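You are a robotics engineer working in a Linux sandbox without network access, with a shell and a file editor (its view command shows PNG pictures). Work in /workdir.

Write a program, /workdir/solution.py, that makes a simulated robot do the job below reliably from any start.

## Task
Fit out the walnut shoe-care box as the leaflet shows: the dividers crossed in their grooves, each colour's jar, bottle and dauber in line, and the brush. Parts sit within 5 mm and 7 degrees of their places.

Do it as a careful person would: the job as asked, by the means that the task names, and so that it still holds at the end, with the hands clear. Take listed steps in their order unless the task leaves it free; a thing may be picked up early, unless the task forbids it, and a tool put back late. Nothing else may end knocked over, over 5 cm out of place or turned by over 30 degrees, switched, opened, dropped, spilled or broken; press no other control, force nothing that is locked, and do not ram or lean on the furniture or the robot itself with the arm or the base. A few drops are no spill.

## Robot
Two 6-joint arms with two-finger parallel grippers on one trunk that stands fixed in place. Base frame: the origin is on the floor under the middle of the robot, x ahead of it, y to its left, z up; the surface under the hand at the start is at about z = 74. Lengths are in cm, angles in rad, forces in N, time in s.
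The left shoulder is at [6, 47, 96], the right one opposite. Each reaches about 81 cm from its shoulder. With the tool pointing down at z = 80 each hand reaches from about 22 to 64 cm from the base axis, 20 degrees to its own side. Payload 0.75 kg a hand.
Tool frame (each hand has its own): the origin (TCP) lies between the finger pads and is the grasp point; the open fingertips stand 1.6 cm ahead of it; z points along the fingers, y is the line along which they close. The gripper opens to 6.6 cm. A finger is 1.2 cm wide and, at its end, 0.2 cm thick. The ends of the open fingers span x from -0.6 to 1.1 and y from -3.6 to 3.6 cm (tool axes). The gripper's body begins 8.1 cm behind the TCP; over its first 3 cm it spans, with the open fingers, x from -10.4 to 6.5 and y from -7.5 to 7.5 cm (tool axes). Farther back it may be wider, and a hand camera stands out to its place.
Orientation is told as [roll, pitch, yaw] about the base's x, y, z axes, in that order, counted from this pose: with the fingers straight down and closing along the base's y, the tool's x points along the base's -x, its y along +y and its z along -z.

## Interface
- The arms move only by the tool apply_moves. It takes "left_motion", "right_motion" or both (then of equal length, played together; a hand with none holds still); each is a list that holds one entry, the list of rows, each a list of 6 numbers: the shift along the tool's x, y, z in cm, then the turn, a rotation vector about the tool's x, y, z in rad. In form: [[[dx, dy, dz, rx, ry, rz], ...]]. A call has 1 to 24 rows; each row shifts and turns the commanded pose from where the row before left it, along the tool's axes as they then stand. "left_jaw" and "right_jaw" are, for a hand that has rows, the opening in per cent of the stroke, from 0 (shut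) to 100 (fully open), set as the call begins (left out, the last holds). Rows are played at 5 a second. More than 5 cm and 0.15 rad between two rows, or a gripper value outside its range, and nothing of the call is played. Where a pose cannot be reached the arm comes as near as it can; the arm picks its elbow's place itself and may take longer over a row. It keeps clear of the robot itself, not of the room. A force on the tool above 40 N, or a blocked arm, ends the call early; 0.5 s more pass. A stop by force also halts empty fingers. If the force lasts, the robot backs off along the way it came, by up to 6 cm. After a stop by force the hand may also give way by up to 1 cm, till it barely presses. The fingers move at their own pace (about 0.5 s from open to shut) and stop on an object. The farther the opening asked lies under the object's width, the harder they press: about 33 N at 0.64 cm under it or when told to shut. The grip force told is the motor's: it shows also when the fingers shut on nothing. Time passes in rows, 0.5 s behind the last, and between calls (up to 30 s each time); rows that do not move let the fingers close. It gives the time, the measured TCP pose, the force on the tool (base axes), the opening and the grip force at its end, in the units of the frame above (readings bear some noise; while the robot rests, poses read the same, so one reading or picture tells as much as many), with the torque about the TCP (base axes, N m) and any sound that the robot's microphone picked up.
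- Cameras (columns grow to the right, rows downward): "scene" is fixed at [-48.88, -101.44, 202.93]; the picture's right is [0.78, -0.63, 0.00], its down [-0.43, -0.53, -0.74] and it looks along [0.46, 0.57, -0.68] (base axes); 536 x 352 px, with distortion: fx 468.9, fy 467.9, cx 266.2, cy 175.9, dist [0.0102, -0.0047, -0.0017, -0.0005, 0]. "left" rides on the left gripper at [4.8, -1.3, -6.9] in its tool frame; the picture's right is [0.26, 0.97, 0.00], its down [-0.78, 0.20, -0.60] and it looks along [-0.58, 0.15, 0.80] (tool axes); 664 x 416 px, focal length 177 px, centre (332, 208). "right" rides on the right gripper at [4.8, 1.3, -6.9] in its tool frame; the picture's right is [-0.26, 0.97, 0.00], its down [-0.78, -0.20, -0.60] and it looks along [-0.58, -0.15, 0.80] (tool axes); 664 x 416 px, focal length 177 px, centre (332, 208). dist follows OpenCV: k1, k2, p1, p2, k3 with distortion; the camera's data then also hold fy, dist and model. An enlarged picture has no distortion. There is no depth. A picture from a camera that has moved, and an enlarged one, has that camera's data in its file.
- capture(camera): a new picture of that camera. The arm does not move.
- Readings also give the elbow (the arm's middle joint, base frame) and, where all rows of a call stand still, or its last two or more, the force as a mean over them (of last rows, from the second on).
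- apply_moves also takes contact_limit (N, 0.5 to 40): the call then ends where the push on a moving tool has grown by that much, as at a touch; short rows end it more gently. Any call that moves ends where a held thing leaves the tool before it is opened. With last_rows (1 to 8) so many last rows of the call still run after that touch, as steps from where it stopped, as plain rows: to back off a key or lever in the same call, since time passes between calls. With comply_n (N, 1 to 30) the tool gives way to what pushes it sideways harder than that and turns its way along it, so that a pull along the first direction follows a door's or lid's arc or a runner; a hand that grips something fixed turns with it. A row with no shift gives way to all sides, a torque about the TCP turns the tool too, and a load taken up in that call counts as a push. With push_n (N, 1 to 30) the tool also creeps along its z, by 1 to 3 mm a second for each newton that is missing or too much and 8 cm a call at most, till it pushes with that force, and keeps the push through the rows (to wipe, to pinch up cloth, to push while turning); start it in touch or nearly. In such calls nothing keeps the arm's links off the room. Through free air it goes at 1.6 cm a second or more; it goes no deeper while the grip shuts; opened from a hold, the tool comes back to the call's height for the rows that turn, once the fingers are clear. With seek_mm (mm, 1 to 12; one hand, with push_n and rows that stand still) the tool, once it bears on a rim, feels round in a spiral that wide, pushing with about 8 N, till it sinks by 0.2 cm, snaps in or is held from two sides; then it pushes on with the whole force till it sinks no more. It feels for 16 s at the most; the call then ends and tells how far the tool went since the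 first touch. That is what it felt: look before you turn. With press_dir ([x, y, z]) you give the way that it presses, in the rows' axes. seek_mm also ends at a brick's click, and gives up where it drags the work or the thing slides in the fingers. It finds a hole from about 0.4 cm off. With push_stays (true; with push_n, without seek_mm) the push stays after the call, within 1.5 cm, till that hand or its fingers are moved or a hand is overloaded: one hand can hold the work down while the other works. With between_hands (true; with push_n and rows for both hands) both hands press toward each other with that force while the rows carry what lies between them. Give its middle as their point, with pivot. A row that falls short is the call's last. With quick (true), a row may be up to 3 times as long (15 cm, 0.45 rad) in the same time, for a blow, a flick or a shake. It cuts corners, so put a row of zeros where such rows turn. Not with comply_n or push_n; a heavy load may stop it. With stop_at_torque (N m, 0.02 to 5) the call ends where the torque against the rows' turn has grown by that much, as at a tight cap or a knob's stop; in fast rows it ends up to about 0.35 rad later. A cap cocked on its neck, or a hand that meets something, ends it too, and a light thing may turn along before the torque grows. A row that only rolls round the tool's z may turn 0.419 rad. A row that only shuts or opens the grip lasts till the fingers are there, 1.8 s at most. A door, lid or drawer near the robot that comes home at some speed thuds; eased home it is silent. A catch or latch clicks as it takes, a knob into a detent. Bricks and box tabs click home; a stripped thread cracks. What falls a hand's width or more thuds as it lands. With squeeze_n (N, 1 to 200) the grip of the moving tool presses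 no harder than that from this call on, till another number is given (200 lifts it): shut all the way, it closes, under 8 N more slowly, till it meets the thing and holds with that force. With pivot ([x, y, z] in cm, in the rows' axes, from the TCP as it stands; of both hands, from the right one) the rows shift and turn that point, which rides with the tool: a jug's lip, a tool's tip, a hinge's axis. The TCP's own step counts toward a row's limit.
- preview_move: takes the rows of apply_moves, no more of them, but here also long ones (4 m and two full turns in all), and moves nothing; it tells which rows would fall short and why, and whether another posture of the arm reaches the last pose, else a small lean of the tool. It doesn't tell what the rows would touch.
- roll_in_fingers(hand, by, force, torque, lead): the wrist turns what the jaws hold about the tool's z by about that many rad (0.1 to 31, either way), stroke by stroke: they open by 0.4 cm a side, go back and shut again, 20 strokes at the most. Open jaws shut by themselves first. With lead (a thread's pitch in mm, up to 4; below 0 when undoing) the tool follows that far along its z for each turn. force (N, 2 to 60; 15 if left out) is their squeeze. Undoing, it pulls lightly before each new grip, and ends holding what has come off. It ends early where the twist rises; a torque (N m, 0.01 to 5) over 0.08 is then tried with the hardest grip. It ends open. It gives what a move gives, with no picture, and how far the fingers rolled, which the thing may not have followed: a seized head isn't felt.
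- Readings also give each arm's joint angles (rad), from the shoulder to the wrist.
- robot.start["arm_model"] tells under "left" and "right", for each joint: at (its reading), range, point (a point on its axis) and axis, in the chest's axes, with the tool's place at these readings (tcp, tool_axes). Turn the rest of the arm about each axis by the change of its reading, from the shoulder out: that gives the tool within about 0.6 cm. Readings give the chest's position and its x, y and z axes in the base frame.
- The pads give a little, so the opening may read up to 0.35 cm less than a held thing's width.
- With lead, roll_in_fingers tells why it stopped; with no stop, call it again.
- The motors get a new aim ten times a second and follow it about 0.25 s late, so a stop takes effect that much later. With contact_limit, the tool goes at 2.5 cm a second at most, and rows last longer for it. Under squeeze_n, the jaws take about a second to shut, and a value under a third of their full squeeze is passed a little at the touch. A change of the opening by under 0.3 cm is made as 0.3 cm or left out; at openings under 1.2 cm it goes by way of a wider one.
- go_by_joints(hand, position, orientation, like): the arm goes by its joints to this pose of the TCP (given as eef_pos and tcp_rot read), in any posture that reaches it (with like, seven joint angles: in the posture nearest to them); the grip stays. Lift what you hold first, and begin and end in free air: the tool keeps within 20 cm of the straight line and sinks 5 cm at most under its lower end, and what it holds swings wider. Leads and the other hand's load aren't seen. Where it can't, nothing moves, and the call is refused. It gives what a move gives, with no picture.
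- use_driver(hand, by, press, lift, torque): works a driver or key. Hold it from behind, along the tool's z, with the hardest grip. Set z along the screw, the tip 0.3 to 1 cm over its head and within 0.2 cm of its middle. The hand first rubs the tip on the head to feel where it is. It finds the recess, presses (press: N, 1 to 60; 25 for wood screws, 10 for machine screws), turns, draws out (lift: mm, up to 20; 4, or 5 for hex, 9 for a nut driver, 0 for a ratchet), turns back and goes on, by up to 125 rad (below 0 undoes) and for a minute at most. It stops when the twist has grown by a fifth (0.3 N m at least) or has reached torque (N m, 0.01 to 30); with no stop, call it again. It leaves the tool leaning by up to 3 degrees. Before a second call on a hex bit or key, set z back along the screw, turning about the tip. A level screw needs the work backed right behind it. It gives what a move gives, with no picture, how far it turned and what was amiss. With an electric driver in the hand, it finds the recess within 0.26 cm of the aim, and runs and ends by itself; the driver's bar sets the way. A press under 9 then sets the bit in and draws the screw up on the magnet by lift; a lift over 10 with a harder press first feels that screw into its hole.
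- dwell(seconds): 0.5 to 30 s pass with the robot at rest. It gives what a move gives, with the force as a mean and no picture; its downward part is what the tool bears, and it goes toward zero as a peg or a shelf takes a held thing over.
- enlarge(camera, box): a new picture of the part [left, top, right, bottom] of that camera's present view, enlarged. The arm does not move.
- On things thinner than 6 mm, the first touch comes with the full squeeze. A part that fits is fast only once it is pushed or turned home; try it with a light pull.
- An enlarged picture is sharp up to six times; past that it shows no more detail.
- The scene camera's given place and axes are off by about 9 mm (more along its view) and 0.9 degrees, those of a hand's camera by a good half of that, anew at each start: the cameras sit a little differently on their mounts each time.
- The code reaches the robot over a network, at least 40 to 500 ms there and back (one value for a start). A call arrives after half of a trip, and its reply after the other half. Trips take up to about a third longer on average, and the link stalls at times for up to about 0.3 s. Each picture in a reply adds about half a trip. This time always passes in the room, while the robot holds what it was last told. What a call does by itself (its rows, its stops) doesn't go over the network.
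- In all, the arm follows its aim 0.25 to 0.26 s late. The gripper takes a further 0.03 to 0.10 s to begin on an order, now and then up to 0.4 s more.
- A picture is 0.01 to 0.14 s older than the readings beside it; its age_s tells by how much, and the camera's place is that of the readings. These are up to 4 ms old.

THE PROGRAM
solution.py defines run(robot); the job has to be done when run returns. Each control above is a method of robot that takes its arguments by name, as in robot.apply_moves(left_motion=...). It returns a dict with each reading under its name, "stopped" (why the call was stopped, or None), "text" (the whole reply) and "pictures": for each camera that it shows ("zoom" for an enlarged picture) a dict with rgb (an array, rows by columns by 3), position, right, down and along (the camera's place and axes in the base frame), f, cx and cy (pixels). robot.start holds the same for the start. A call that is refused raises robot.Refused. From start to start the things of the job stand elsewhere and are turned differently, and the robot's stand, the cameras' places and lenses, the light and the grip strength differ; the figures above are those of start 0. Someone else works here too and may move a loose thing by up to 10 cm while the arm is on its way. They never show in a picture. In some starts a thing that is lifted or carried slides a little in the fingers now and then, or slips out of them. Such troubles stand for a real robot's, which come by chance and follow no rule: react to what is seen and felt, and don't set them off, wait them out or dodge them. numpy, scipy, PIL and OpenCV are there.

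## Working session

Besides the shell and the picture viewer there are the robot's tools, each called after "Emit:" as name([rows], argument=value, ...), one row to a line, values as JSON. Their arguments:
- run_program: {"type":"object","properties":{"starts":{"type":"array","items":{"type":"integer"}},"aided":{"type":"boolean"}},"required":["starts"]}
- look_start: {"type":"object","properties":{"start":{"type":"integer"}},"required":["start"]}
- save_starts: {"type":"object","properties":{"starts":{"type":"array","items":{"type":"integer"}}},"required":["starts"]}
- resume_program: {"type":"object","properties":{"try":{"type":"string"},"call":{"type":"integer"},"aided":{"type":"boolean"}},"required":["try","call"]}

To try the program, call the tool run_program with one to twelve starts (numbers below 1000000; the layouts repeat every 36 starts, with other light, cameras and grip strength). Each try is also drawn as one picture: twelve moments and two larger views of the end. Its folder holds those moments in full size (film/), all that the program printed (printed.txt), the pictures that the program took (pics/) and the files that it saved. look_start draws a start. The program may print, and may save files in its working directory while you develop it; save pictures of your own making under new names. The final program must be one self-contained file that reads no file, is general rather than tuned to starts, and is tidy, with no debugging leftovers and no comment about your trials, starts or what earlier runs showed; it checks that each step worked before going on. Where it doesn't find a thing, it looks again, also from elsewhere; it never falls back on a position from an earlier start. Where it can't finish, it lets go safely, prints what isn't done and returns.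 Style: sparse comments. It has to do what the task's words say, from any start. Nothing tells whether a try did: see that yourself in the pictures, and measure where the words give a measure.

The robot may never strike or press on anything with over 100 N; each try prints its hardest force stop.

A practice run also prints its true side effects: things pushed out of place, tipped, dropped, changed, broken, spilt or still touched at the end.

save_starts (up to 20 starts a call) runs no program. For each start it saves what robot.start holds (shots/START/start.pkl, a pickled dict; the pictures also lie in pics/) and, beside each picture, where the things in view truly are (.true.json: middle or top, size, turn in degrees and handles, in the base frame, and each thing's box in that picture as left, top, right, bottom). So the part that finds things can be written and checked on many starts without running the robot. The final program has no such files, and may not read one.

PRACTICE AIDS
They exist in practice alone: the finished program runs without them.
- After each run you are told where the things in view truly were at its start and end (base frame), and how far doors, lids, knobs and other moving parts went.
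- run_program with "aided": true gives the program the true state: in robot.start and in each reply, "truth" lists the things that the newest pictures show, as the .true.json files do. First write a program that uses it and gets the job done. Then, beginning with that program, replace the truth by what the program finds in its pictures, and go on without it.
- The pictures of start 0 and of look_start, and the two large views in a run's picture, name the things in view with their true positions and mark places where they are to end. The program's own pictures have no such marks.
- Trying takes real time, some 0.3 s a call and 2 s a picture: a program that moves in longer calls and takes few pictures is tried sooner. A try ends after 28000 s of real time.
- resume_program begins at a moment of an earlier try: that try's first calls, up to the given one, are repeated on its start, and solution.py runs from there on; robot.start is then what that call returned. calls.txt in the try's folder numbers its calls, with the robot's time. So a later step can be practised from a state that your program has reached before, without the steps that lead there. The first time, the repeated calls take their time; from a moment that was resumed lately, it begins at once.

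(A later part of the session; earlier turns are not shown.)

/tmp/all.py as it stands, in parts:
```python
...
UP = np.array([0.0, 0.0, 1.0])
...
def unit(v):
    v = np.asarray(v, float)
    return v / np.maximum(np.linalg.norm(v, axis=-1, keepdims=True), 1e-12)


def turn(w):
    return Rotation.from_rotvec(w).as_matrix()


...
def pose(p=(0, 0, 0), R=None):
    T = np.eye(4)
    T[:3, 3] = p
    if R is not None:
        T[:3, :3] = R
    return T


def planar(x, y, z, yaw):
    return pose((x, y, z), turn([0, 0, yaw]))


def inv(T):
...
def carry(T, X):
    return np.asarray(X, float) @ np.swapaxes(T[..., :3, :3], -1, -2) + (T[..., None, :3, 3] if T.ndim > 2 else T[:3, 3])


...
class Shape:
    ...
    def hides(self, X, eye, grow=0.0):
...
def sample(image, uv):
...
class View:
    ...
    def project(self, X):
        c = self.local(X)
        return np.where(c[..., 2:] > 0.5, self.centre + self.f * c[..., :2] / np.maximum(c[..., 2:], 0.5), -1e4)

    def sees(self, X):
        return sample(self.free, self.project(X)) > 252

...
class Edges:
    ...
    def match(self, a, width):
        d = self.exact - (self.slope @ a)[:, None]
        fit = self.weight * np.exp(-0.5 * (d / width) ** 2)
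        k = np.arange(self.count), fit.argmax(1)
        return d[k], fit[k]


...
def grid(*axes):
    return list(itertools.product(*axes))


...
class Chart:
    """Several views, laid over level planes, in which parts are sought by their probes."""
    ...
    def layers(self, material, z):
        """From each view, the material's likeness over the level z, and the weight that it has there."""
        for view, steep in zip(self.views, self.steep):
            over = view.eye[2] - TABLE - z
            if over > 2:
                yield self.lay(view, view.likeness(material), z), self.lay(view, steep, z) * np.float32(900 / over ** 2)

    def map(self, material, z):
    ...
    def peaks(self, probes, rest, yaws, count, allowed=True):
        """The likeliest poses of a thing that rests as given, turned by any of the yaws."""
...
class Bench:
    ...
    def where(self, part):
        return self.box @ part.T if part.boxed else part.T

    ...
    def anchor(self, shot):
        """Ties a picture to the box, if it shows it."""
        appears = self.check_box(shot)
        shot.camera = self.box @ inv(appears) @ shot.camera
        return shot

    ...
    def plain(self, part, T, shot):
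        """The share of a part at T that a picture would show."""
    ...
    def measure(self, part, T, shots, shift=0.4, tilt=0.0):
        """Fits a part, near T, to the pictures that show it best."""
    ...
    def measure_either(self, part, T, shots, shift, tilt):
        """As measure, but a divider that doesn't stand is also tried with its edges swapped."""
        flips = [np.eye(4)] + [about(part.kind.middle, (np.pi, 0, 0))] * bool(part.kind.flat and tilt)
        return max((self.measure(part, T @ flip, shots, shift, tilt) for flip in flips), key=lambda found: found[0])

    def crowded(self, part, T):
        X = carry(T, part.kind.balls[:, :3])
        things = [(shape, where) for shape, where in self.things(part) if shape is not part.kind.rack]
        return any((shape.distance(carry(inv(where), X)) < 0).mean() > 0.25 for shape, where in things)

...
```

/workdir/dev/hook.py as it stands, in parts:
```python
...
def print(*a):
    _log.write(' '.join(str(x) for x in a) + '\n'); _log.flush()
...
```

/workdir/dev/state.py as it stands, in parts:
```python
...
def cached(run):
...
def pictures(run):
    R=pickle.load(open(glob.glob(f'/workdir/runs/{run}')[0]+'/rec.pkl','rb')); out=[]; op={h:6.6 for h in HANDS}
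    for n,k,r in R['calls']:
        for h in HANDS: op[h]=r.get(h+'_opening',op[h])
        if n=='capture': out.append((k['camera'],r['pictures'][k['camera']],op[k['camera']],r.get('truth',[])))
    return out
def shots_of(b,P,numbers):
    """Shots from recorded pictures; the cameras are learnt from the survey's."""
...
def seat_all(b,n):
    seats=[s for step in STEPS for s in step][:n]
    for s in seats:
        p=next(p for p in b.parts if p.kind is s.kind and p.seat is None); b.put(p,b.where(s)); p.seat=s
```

```bash
cd /workdir && sed -n '260,350p' runs/026_start35/log.txt | grep -v "box fit" | cut -c1-170; python3 dev/pics.py 026_start35 59 60 61 62 s=1.3 t=black | cut -c1-300
```

```text
   [call 345 picture 72]
  pick black dauber right score 0.66 off [ 0.01 -0.01 -0.04  0.    0.    0.  ] lean -44 cost 2.5  
   down [-0.001 -0.06  -0.026 -0.003 -0.002  0.001]
   opening 2.02 [ 0.078 -0.041 -0.054 -0.004 -0.005 -0.001]
DROP black dauber [ 67.7 -39.3  84.4]
MISHAP dropped opening 6.59 [ 66.4 -40.3  88.8]
   [call 368 picture 73]
   [call 370 picture 74]
   [call 373 picture 75]
   find black dauber 13 0.98 0.26 [ 56.01 -31.44  74.2   -1.     0.    -0.04]
   [call 376 picture 76]
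   find black dauber 13 1.08 0.4 [ 51.85 -24.73  76.01  -1.     0.     0.  ]
   [call 378 picture 77]
  pick brown dauber right score 0.69 off [-0.04  0.04 -0.04  0.    0.    0.  ] lean 32 cost 0.9  
   down [ 0.015  0.016 -0.022  0.001 -0.002  0.002]
   opening 2.02 [ 0.005  0.026  0.018  0.    -0.002  0.001]
   [call 389 picture 78]
   held [0.67, 0.7] 84 [-0.241  0.016  0.144  0.001 -0.033 -0.   ]
   hover [ 0.015 -0.056  0.071  0.001  0.    -0.   ]
   work 3.7 2.8 left 2.53 [ 0.028  0.023 -2.527  0.005 -0.005 -0.001]
   work 2.8 2.3 left 1.88 [ 0.14   0.063 -1.886  0.011 -0.006 -0.003]
   work 2.3 -0.3 left -0.07 [ 0.035 -0.061  0.066  0.003  0.002 -0.004]
   [call 397 picture 79]
  placed brown dauber 0.66 [ 0.008 -0.021 -0.04  -0.007  0.003  0.   ]
   [call 399 picture 80]
  pick red dauber right score 0.62 off [-0.06 -0.06 -0.01  0.    0.    0.  ] lean 24 cost 0.4  
   down [-0.06  -0.046 -0.131  0.002 -0.003 -0.004]
   opening 2.02 [-0.087 -0.033 -0.092  0.001  0.003 -0.003]
   [call 408 picture 81]
   held [0.68, 0.63] 83 [-0.159 -0.066  0.02   0.008 -0.019 -0.002]
   hover [-0.045 -0.029  0.052  0.01  -0.003  0.   ]
   work 3.7 2.8 left 2.44 [ 0.094 -0.034 -2.44   0.002 -0.004 -0.004]
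   work 2.8 2.3 left 1.97 [ 0.086  0.173 -1.972  0.007 -0.001  0.001]
   work 2.3 -0.3 left -0.04 [ 0.067 -0.056  0.043 -0.002  0.003 -0.005]
   [call 419 picture 82]
  placed red dauber 0.69 [ 0.001  0.046 -0.074 -0.005  0.004  0.   ]
   [call 421 picture 83]
  pick blue dauber right score 0.62 off [-0.08 -0.01 -0.05  0.    0.    0.  ] lean 16 cost 0.1  
   down [ 0.038 -0.04   0.013 -0.007  0.001  0.002]
   opening 2.03 [ 0.037  0.011  0.014 -0.007 -0.001  0.002]
   [call 433 picture 84]
   held [0.66, 0.67] 85 [-0.185  0.007 -0.006 -0.    -0.022 -0.   ]
   hover [ 0.11  -0.141  0.061  0.004 -0.007 -0.003]
   work 3.7 2.8 left 2.65 [-0.012  0.014 -2.646  0.002  0.005 -0.001]
   work 2.8 2.3 left 2.07 [ 0.038 -0.003 -2.073  0.002 -0.003 -0.003]
   work 2.3 -0.3 left 0.0 [-0.02  -0.031 -0.001 -0.001  0.004  0.002]
   [call 444 picture 85]
  placed blue dauber 0.75 [-0.006 -0.079 -0.107  0.001 -0.002 -0.   ]
   [call 446 picture 86]
   [call 448 picture 87]
   [call 451 picture 88]
   find black dauber 13 1.03 0.25 [ 62.97 -35.64  75.18  -1.     0.     0.01]
   [call 453 picture 89]
   find black dauber 13 0.9 0.17 [ 61.48 -35.1   74.79  -1.    -0.    -0.03]
   [call 455 picture 90]
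   find black dauber 13 0.97 0.26 [ 27.42 -17.54  78.85  -0.52  -0.     0.86]
   [call 457 picture 91]
   find black dauber 13 1.58 0.64 [ 66.8  -44.25  74.86  -1.    -0.     0.08]
   [call 460 picture 92]
  pick black dauber right score 0.64 off [ 0.01  0.01 -0.39  0.    0.01 -0.  ] lean 60 cost 13.4  spare
   down [ 0.009  0.049 -0.411  0.005  0.     0.007]
   opening 1.06 [ 0.119 -0.078 -0.44   0.007 -0.005  0.001]
   [call 472 picture 93]
   held [0.56, 0.57] 60 [ 0.19  -0.079 -0.144  0.008  0.019 -0.007]
   [call 476 picture 94]
  take black dauber left score 0.61 off [-0.17 -0.34 -0.01 -0.03  0.02  0.04] cost 13.7
   [call 478 picture 95]
  take black dauber left score 0.6 off [-0.   -0.03 -0.08 -0.    0.    0.  ] cost 13.7
   opening 2.03 [ 0.008  0.026 -0.249  0.001  0.008 -0.004]
   [call 485 picture 96]
   held [0.64, 0.58] 88 [ 0.253  0.221  0.147 -0.024  0.005  0.01 ]
   [call 489 picture 97]
   held [0.65, 0.64] 82 [ 0.071  0.03  -0.045 -0.006  0.007  0.002]
59 [('black polish j', [44.7, 3.0, 77.6], -106.0, 0), ('black tint bot', [28.4, 6.0, 78.2], -25.0, 0), ('black dauber', [64.7, -39.2, 79.8], -107.0, 0)]
60 [('black polish j', [44.7, 3.0, 77.6], -106.0, 0), ('black tint bot', [28.4, 6.0, 78.2], -25.0, 0), ('black dauber', [64.7, -39.2, 79.8], -107.0, 0)]
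61 [('black polish j', [44.7, 3.0, 77.6], -106.0, 0), ('black tint bot', [28.4, 6.0, 78.2], -25.0, 0), ('black dauber', [64.7, -39.2, 79.8], -107.0, 0)]
62 [('black polish j', [44.7, 3.0, 77.6], -106.0, 0), ('black tint bot', [28.4, 6.0, 78.2], -25.0, 0), ('black dauber', [64.7, -39.2, 79.8], -107.0, 0)]
```

View /workdir/view/a.png

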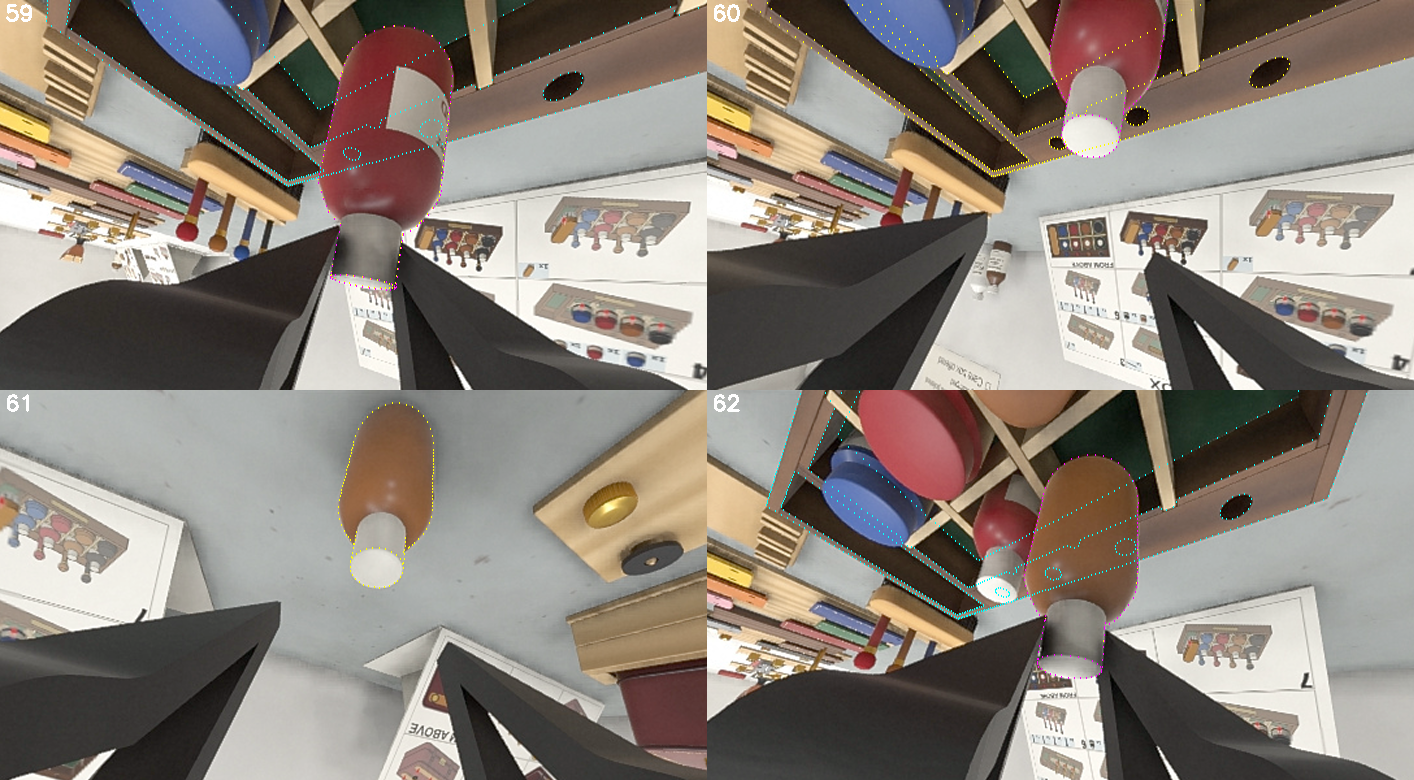

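```bash
cd /workdir && python3 dev/pics.py 026_start35 73 74 75 76 90 91 s=1.0 c=3 e=0 t="black d" | cut -c1-300
```

```text
73 [('black dauber', [66.5, -44.7, 74.9], 48.0, 87)]
74 [('black dauber', [66.5, -44.7, 74.9], 48.0, 87)]
75 [('black dauber', [66.5, -44.7, 74.9], 48.0, 87)]
76 [('black dauber', [66.5, -44.7, 74.9], 48.0, 87)]
90 [('black dauber', [66.5, -44.7, 74.9], 48.0, 87)]
91 [('black dauber', [66.5, -44.7, 74.9], 48.0, 87)]
```

View /workdir/view/a.png

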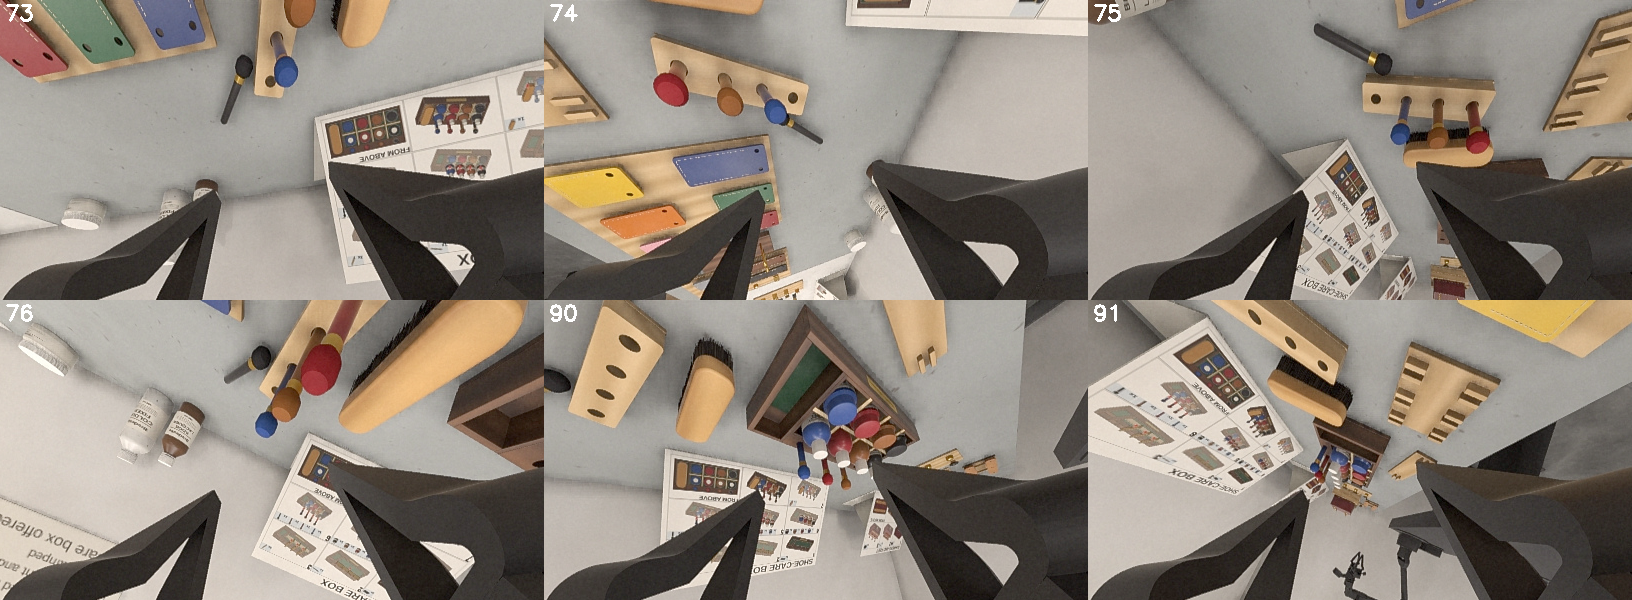

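```bash
cd /workdir/dev && cat > t41.py <<'E'
from state import *
run='026_start35'; b=cached(run); P=pictures(run)
seat_all(b,12); part=b.parts[12]; part.T=part.seat=None
shots=[b.anchor(s) for s in shots_of(b,P,[73,74,75,76][:int(sys.argv[1])])]
c=np.array([67.7,-39.3]); chart=Chart(shots,c-21,c+21); kind=part.kind
beyond = (np.abs(carry(inv(b.box), chart.floor)[..., :2]) - (7.6, 15.05)).max(-1); G=[]
for rest in kind.rests:
    allowed = beyond < kind.size.max() / 4 if rest.boxed else beyond > 0
    for l,T in chart.peaks(rest.probes, rest.T, rest.yaws, 2 if rest.tilt else 5, allowed):
        if l>0.2: G.append((l-rest.tilt,b.crowded(part,T),carry(T,kind.middle).round(1),T[2,:3].round(1),rest,T))
for g in sorted(G,key=lambda g:-g[0])[:16]:
    print(round(g[0],2),*g[1:4], round(b.measure_either(part,g[5],shots,0.4+2*g[4].tilt,g[4].tilt)[0],2))
ims=[chart.map('black',z) for z in (0.6,1.1,2)]+[l*(w>0.02) for l,w in chart.layers('black',0.8)]
cv2.imwrite('/workdir/view/a.png',cv2.resize(np.hstack(ims)*255,None,fx=1.7,fy=1.7))
E
python3 t41.py 4
```

```text
   box fit 0.8 0.78 38 [ 0.127 -0.109 -0.105 -0.002 -0.002  0.018]
   box fit 0.72 0.73 114 [0.068 0.037 0.008 0.002 0.001 0.005]
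0.59 False [ 55.1 -32.1  75.1] [-1.  0.  0.] 0.16
0.57 False [ 52.1 -24.9  77.3] [-0.8  0.   0.5] 0.29
0.56 False [ 53.9 -23.4  75.1] [-1.  0.  0.] 0.27
0.55 False [ 50.6 -25.8  78.7] [-0.5  0.   0.9] 0.3
0.54 False [ 51.8 -25.5  78.3] [-0.8  0.   0.5] 0.28
0.52 False [ 53.6 -24.   76.1] [-1.  0.  0.] 0.24
0.48 False [ 52.4 -21.9  76.1] [-1.  0.  0.] 0.11
0.47 False [ 51.2 -33.9  79.2] [0. 0. 1.] 0.13
0.44 False [ 56.9 -32.1  79.8] [0. 0. 1.] 0.15
0.44 False [ 50.  -24.   78.3] [-0.8  0.   0.5] 0.14
0.43 False [ 51.2 -33.6  79.8] [0. 0. 1.] 0.11
0.41 False [ 56.9 -32.4  79.2] [0. 0. 1.] 0.14
0.4 False [ 50.3 -23.4  77.3] [-0.8  0.   0.5] 0.3
0.39 False [ 52.7 -25.5  79.5] [-1.  0.  0.] 0.19
0.39 False [ 50.9 -23.1  79.5] [-1.  0.  0.] 0.1
0.37 True [ 50.9 -28.8  79.2] [0. 0. 1.] 0.07[ WARN:0@12.457] global loadsave.cpp:1063 imwrite_ Unsupported depth image for selected encoder is fallbacked to CV_8U.
```

View /workdir/view/a.png

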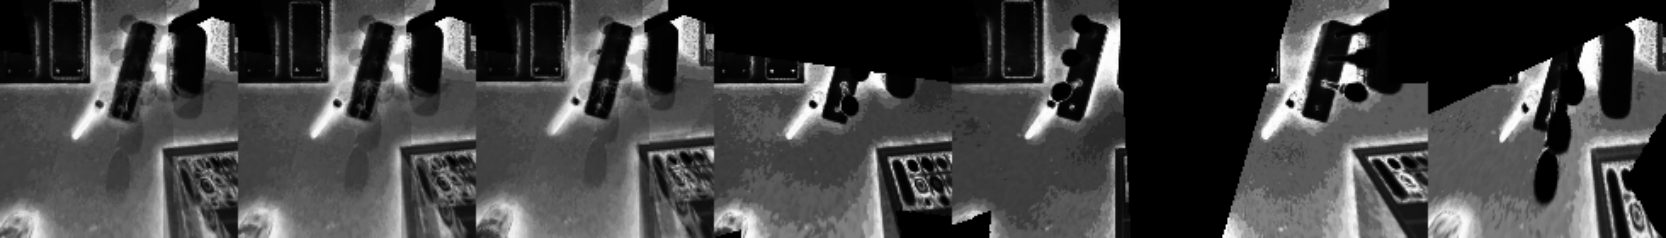

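```bash
cd /workdir/dev && cat > t42.py <<'E'
from state import *
import contextlib,io
out=collections.defaultdict(list)
for run in ('026_start35','024_start6','024_start15','023_start3','026_start32','024_start28'):
  with contextlib.redirect_stdout(io.StringIO()):
    b=cached(run); P=pictures(run)
    shots=shots_of(b,P,range(7,21))
  for part in b.parts[12:16]:
    for s in shots:
        T=b.where(part)
        if np.linalg.norm(s.eye-T[:3,3])<30 and b.plain(part,T,s)>0.9:
            sc,U=b.measure(part,T,[s],0.3)
            if sc<0.45: continue
            d=unit((s.eye-U[:3,3])*(1,1,0))
            for nm,z,r in (('brass',7.65,0.58),(part.kind.name,5.5,0.55),(part.kind.name+' knob',9.3,1.08)):
                X=U[:3,3]+z*UP+r*d
                if not part.kind.shape.hides(carry(inv(U),X[None]),carry(inv(U),s.eye),-0.1)[0] and s.sees(X[None])[0]:
                    out[nm].append(sample(s.rgb,s.project(X[None]))[0])
for k,v in out.items():
    v=np.array(v); v=v[np.argsort(v.sum(1))]; print(k,len(v),[tuple(int(x) for x in v[int(q*len(v))]) for q in (.05,.25,.5,.75,.95)])
b=cached('026_start35'); P=pictures('026_start35')
T=planar(66.8,-44.25,74.86,np.radians(48+180))@pose(R=turn([0,1.5,0]))@pose((0,0,-5.2)); part=b.parts[12]
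for s in shots_of(b,P,[73,75,76]):
  for yaw in (48,48+90,48+180,48+270):
    T=planar(66.8,-44.25,74.86,np.radians(yaw))@pose(R=turn([0,1.5,0]))@pose((0,0,-5.2))
    sc,U=b.measure(part,T,[s],0.5,0.04)
    if sc>0.4: print(round(sc,2),sample(s.rgb,s.project(carry(U,grid([0],[0],(2,5,7.7,9.3))))).round().tolist())
E
python3 t42.py
```

```text
0.7 [[40.0, 39.0, 41.0], [44.0, 46.0, 46.0], [164.0, 139.0, 68.0], [31.0, 32.0, 35.0]]
0.66 [[40.0, 40.0, 43.0], [51.0, 52.0, 54.0], [217.0, 203.0, 121.0], [27.0, 27.0, 31.0]]
0.64 [[46.0, 46.0, 48.0], [41.0, 41.0, 44.0], [32.0, 26.0, 16.0], [24.0, 25.0, 27.0]]
```

```bash
cd /workdir/dev && sed -i 's/<30 and b.plain(part,T,s)>0.9/<36 and b.plain(part,T,s)>0.4/; s/sc<0.45/sc<0.35/' t42.py && python3 t42.py
```

```text
brass 34 [(79, 22, 14), (99, 66, 17), (91, 73, 40), (115, 83, 27), (105, 80, 51)]
black dauber 7 [(24, 22, 20), (41, 33, 22), (28, 33, 51), (56, 47, 35), (60, 50, 36)]
black dauber knob 7 [(14, 10, 7), (21, 12, 3), (17, 11, 9), (26, 20, 9), (27, 23, 17)]
brown dauber 11 [(64, 39, 23), (74, 49, 31), (80, 51, 30), (88, 61, 39), (121, 43, 41)]
brown dauber knob 12 [(64, 34, 11), (72, 41, 13), (77, 43, 15), (82, 45, 18), (87, 49, 17)]
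red dauber 13 [(66, 29, 26), (82, 38, 34), (86, 39, 35), (93, 59, 44), (105, 58, 46)]
red dauber knob 13 [(58, 7, 9), (72, 16, 9), (79, 19, 12), (81, 17, 17), (87, 28, 22)]
blue dauber 9 [(36, 29, 37), (36, 38, 57), (41, 44, 67), (52, 49, 61), (70, 64, 75)]
blue dauber knob 10 [(11, 25, 59), (16, 32, 69), (22, 33, 73), (24, 36, 76), (101, 95, 103)]
0.7 [[40.0, 39.0, 41.0], [44.0, 46.0, 46.0], [164.0, 139.0, 68.0], [31.0, 32.0, 35.0]]
0.66 [[40.0, 40.0, 43.0], [51.0, 52.0, 54.0], [217.0, 203.0, 121.0], [27.0, 27.0, 31.0]]
0.64 [[46.0, 46.0, 48.0], [41.0, 41.0, 44.0], [32.0, 26.0, 16.0], [24.0, 25.0, 27.0]]
```

```bash
cd /workdir && python3 - <<'E'
import glob,re,collections,numpy as np
D=collections.defaultdict(list)
for f in glob.glob('runs/02[1-6]*/log.txt'):
    for l in open(f):
        m=re.match(r'   find (\D+) 1 ([\d.]+) ([\d.]+)',l)
        if m: D[m[1]].append((float(m[2]),float(m[3])))
for k,v in D.items(): v=np.array(v); print(k,len(v),np.sort(v[:,0])[:4],np.median(v[:,0]),np.sort(v[:,1])[:3])
D=collections.defaultdict(list)
for f in glob.glob('runs/02[1-6]*/log.txt'):
    for l in open(f):
        m=re.match(r'  inspect (\D+) ([\d.]+) \[ *([\d.]+) +([\d.]+)',l)
        if m: D[m[1].split()[-1]].append([float(x) for x in m.groups()[1:]])
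for k,v in D.items(): v=np.array(v); print(k,len(v),'score',np.percentile(v[:,0],[0,2,50]),'shift',np.percentile(v[:,1],[50,90,97,100]).round(2),'angle',np.percentile(v[:,2],[50,97,100]).round(3))
E
```

```text
long divider 43 [1.24 1.3  1.43 1.43] 1.59 [0.43 0.46 0.47]
short divider 129 [1.31 1.35 1.35 1.36] 1.59 [0.44 0.44 0.46]
black bottle 43 [1.36 1.61 1.64 1.64] 1.79 [0.52 0.53 0.55]
brown bottle 43 [1.4  1.49 1.51 1.51] 1.69 [0.45 0.48 0.48]
red bottle 43 [1.41 1.52 1.61 1.62] 1.78 [0.46 0.47 0.48]
blue bottle 43 [1.5  1.52 1.58 1.58] 1.76 [0.4  0.44 0.5 ]
black jar 43 [1.53 1.54 1.55 1.55] 1.64 [0.47 0.51 0.51]
brown jar 43 [1.48 1.48 1.58 1.59] 1.68 [0.37 0.41 0.44]
red jar 43 [1.46 1.49 1.51 1.52] 1.62 [0.43 0.44 0.44]
blue jar 43 [1.63 1.63 1.64 1.64] 1.76 [0.49 0.5  0.5 ]
black dauber 43 [1.07 1.11 1.15 1.16] 1.3 [0.34 0.38 0.38]
brown dauber 43 [1.11 1.15 1.17 1.19] 1.38 [0.38 0.4  0.41]
red dauber 43 [1.   1.08 1.16 1.17] 1.35 [0.24 0.3  0.34]
blue dauber 43 [1.31 1.32 1.32 1.33] 1.49 [0.37 0.4  0.42]
brush 43 [1.55 1.64 1.75 1.75] 1.86 [0.48 0.51 0.53]
divider 159 score [0.4    0.5116 0.69  ] shift [0.08 0.13 0.17 0.49] angle [0.005 0.019 0.048]
jar 291 score [0.42  0.478 0.56 ] shift [0.17 0.3  0.37 0.47] angle [0.03  0.059 0.073]
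bottle 288 score [0.44   0.4774 0.62  ] shift [0.15 0.26 0.31 0.42] angle [0.016 0.039 0.051]
dauber 276 score [0.49 0.56 0.67] shift [0.12 0.16 0.19 0.26] angle [0.007 0.018 0.032]
brush 39 score [0.     0.1596 0.61  ] shift [0.14 0.35 0.49 0.52] angle [0.013 0.091 0.123]
```

```bash
cd /workdir && for d in runs/02[1-6]*; do echo "$(basename $d) $(grep -A12 'pick brush' $d/log.txt | grep -E 'pick brush|held|down|work|placed' | tail -5 | sed -E 's/ +/ /g; s/score.*lean/lean/' | cut -c1-62 | tr '\n' '|') $(grep 'inspect brush' $d/log.txt | sed -E 's/ +inspect brush//' | tr '\n' ' ')"; done | grep inspect -v | cut -c1-400 | awk '{print}' | sed -E 's/(-?0\.[0-9]{2})[0-9]/\1/g' | grep -E "\[0\.[345]" | head -20
```

```text
021_start0  pick brush right lean 0 cost 1.3 | down [-0.04 -0.01 -0.00 -0.00 -0. 0. ]| held [0.58, 0.57] 90 [ 0.08 0.01 -0.07 0.00 0.01 0.00]| down [-0.04 -0.13 0.02 -0.00 0.00 -0.00]| placed brush 0.82 [-0.05 0.06 0.00 -0.01 0.01 0.00]|  0.61 [0.09 0.00] 
021_start11  pick brush right lean 0 cost 1.5 | down [-0.02 0.02 -0.21 0.00 -0.00 0.00]| held [0.57, 0.57] 87 [ 0.12 0.01 -0.08 0.00 0.01 -0.00]| down [ 0.07 -0.03 0.08 -0.00 0.00 -0. ]| placed brush 0.8 [-0.13 -0.01 0.05 -0.01 0.01 -0.00]|  0.51 [0.10 0.00] 
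021_start4  pick brush right lean 16 cost 2.5 | down [ 0.06 -0.03 -0.02 0.00 -0.00 0.00]| held [0.47, 0.47] 94 [ 0.07 -0.01 -0.07 0.00 0. 0.00]| down [-0.01 -0.01 -0.03 -0. 0.00 0.00]| placed brush 0.73 [-0.05 0.01 0.09 -0.00 0.01 -0.00]|  0.7 [0.49 0.12]  0.7 [0.06 0.00] 
021_start5  pick brush left lean 16 cost 4.8 | down [-0.06 0.02 0.01 -0.00 0.00 0.00]| held [0.52, 0.55] 51 [-0.27 -0.04 0.29 -0.00 -0.05 -0.00| down [-0.02 0.21 -0.04 0.00 -0.00 0.00]| placed brush 0.86 [-0.16 -0.16 0.10 0.01 0.00 -0.00]|  0.0 [0. 0.]  0.76 [0.23  0.02] 
021_start8  pick brush right lean 0 cost 1.3 | down [ 0.02 -0.05 0.01 0. -0.00 -0.00]| held [0.53, 0.52] 90 [ 0.11 0.00 -0.09 0.00 0.01 0.00]| down [-0.09 -0.08 -0.09 -0.00 0.00 -0.00]| placed brush 0.79 [-0.00 0.02 0.06 -0.00 0.02 -0.00]|  0.61 [0.12 0.01 ] 
022_start12  pick brush right lean 0 cost 1.3 | down [-0.02 0.03 -0.05 0.00 0.00 -0.00]| held [0.56, 0.56] 90 [ 0.07 0.02 -0.05 0.00 0.00 -0.00]| down [-0.02 -0.08 -0.04 0. 0.00 -0.00]| placed brush 0.77 [-0.07 -0.03 0.07 -0.01 0.01 -0.00]|  0.56 [0.11 0.01] 
022_start13  pick brush right lean 16 cost 2.4 | down [-0.05 -0.02 0.10 -0.00 -0. -0.00]| held [0.58, 0.58] 94 [-0.01 0.01 -0.04 0.00 -0.00 0.00]| down [-0.07 -0.06 0.04 0.00 0.00 0.00]| placed brush 0.76 [-0.00 0.03 0.04 -0.00 0.01 -0.00]|  0.63 [0.15 0.01] 
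022_start19  pick brush right lean 8 cost 1.9 | down [ 0.05 0.01 0.06 0.00 -0. 0.00]| held [0.56, 0.56] 92 [-0.02 0.01 -0.07 0. -0.00 -0.00]| down [-0.13 -0.20 -0.1 -0.00 0.00 -0.00]| placed brush 0.75 [ 0.05 0.18 0.13 -0.00 0.02 0.00]|  0.87 [0.37 0.01] 
022_start20  pick brush right lean 0 cost 1.3 | down [ 0.06 -0.04 -0.00 -0.00 -0.00 0.00]| held [0.54, 0.54] 90 [ 0.10 0.00 -0.07 0.00 0.00 0.00]| down [-0.19 -0.09 -0.04 -0.00 0.00 0.00]| placed brush 0.8 [ 0.12 -0.01 0.10 -0.01 0.02 -0.00]|  0.58 [0.17 0.00] 
022_start23  pick brush right lean 8 cost 1.8 | down [ 0.04 0.00 -0.04 0.00 -0.00 0.00]| held [0.5, 0.51] 93 [-0.02 0.01 -0.03 0.00 -0.00 0.00]| down [-0.03 0.02 0.01 0. 0.00 -0. ]| placed brush 0.78 [-0.07 -0.07 0.03 -0.01 0.01 -0.00]|  0.88 [0.28 0.02 ] 
022_start3  pick brush right lean 0 cost 1.3 | down [-0.03 -0.02 -0.03 -0.00 -0.00 0.00]| held [0.52, 0.52] 89 [ 0.09 0.00 -0.09 0.00 0.00 0.00]| down [-0.04 0.00 -0.00 0. -0.00 0.00]| placed brush 0.81 [-0.06 -0.05 0.05 -0.01 0.02 -0.00]|  0.59 [0.11 0.00] 
022_start7  pick brush right lean 0 cost 1.3 | down [-0.03 -0.06 0.18 -0.00 -0. -0.00]| held [0.59, 0.6] 89 [-0.03 -0.00 -0.12 -0.00 -0.00 0.00| down [-0.06 0.04 0.02 0.00 0.00 -0. ]| placed brush 0.81 [-0.02 -0.10 0.03 -0.01 0.01 0.00]|  0.6 [0.14 0.00] 
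023_start12  pick brush right lean 0 cost 1.3 | down [-0.05 -0.02 -0.13 -0.00 0.00 -0.00]| held [0.56, 0.56] 92 [ 0.05 0.01 -0.12 0.00 0.00 -0. ]| down [ 0.00 -0.05 -0.02 -0. -0.00 -0.00]| placed brush 0.77 [-0.11 -0.01 0.06 -0.01 0.01 0.00]|  0.59 [0.12  0.00] 
023_start13  pick brush right lean 16 cost 2.4 | down [-0.04 0.04 0.14 0.00 -0.00 0.00]| held [0.56, 0.56] 93 [-0.02 0.01 -0.06 0.00 0.00 -0.00]| down [-0.03 -0.12 -0.00 -0.00 0.00 0.00]| placed brush 0.78 [-0.03 0.12 0.04 -0.00 0.01 -0.00]|  0.66 [0.19 0.01] 
023_start23  pick brush right lean 8 cost 1.8 | down [-0.01 0.02 0.14 0. -0.00 0. ]| held [0.52, 0.51] 92 [-0.01 0.03 -0.02 -0. -0.00 -0.00]| down [-0.11 0.05 0.01 -0.00 0.00 0.00]| placed brush 0.77 [ 0.04 -0.08 0.02 -0.01 0.01 -0.00]|  0.87 [0.21 0.01] 
023_start26  down [-0.03 -0.05 0.00 -0.00 -0.00 0.00]| held [0.57, 0.57] 87 [ 0.00 -0.01 -0.07 0.00 -0.00 0.00| down [ 0.00 -0.05 -0.10 -0.00 0.00 -0.00]| work -0.2 -0.6 left 0.05 [-0.25 -0.17 -0.05 -0.00 0.01 -| placed brush 0.87 [ 0.23 0.17 0.02 -0.02 0.00 0.00]|  0.61 [0.29 0.01] 
023_start3  pick brush right lean 0 cost 1.3 | down [-0.07 -0.05 -0.01 -0.00 0.00 0.00]| held [0.55, 0.55] 89 [-0.02 -0. -0.09 0.00 -0.00 0.00]| down [-0.00 0.05 0.00 0.00 -0. 0.00]| placed brush 0.81 [-0.09 -0.07 0.04 -0.01 0.01 -0.00]|  0.58 [0.16 0.00] 
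024_start15  pick brush right lean 24 cost 2.8 | down [-0.01 0.03 -0.04 0.00 0.00 -0.00]| held [0.46, 0.47] 90 [-0.05 0.03 0.04 -0.00 -0.01 -0.00]| down [-0.16 -0.05 0.03 0. 0.00 0. ]| placed brush 0.69 [ 0.02 -0.00 0.09 -0.00 0.01 -0.00]|  0.69 [0.51 0.09]  0.61 [0.45 0.06]  0.59 [0.14 0.02 ] 
024_start23  pick brush right lean 16 cost 2.2 | down [ 0.05 -0.01 -0.06 -0.00 -0.00 0.00]| held [0.44, 0.45] 92 [-0.06 0.00 -0.01 0.00 -0.00 0.00]|  0.62 [0.19 0.01] 
024_start29  pick brush right lean 8 cost 2.0 | down [-0.05 -0.03 0.09 -0.00 0.00 -0.00]| held [0.5, 0.51] 89 [-0.06 0.00 -0.03 0.00 -0.00 0.00]| down [ 0.02 0.04 -0.01 0.00 0. 0.00]| placed brush 0.81 [-0.12 -0.13 0.01 -0.02 0.01 -0.00]|  0.85 [0.34 0.02] 
```

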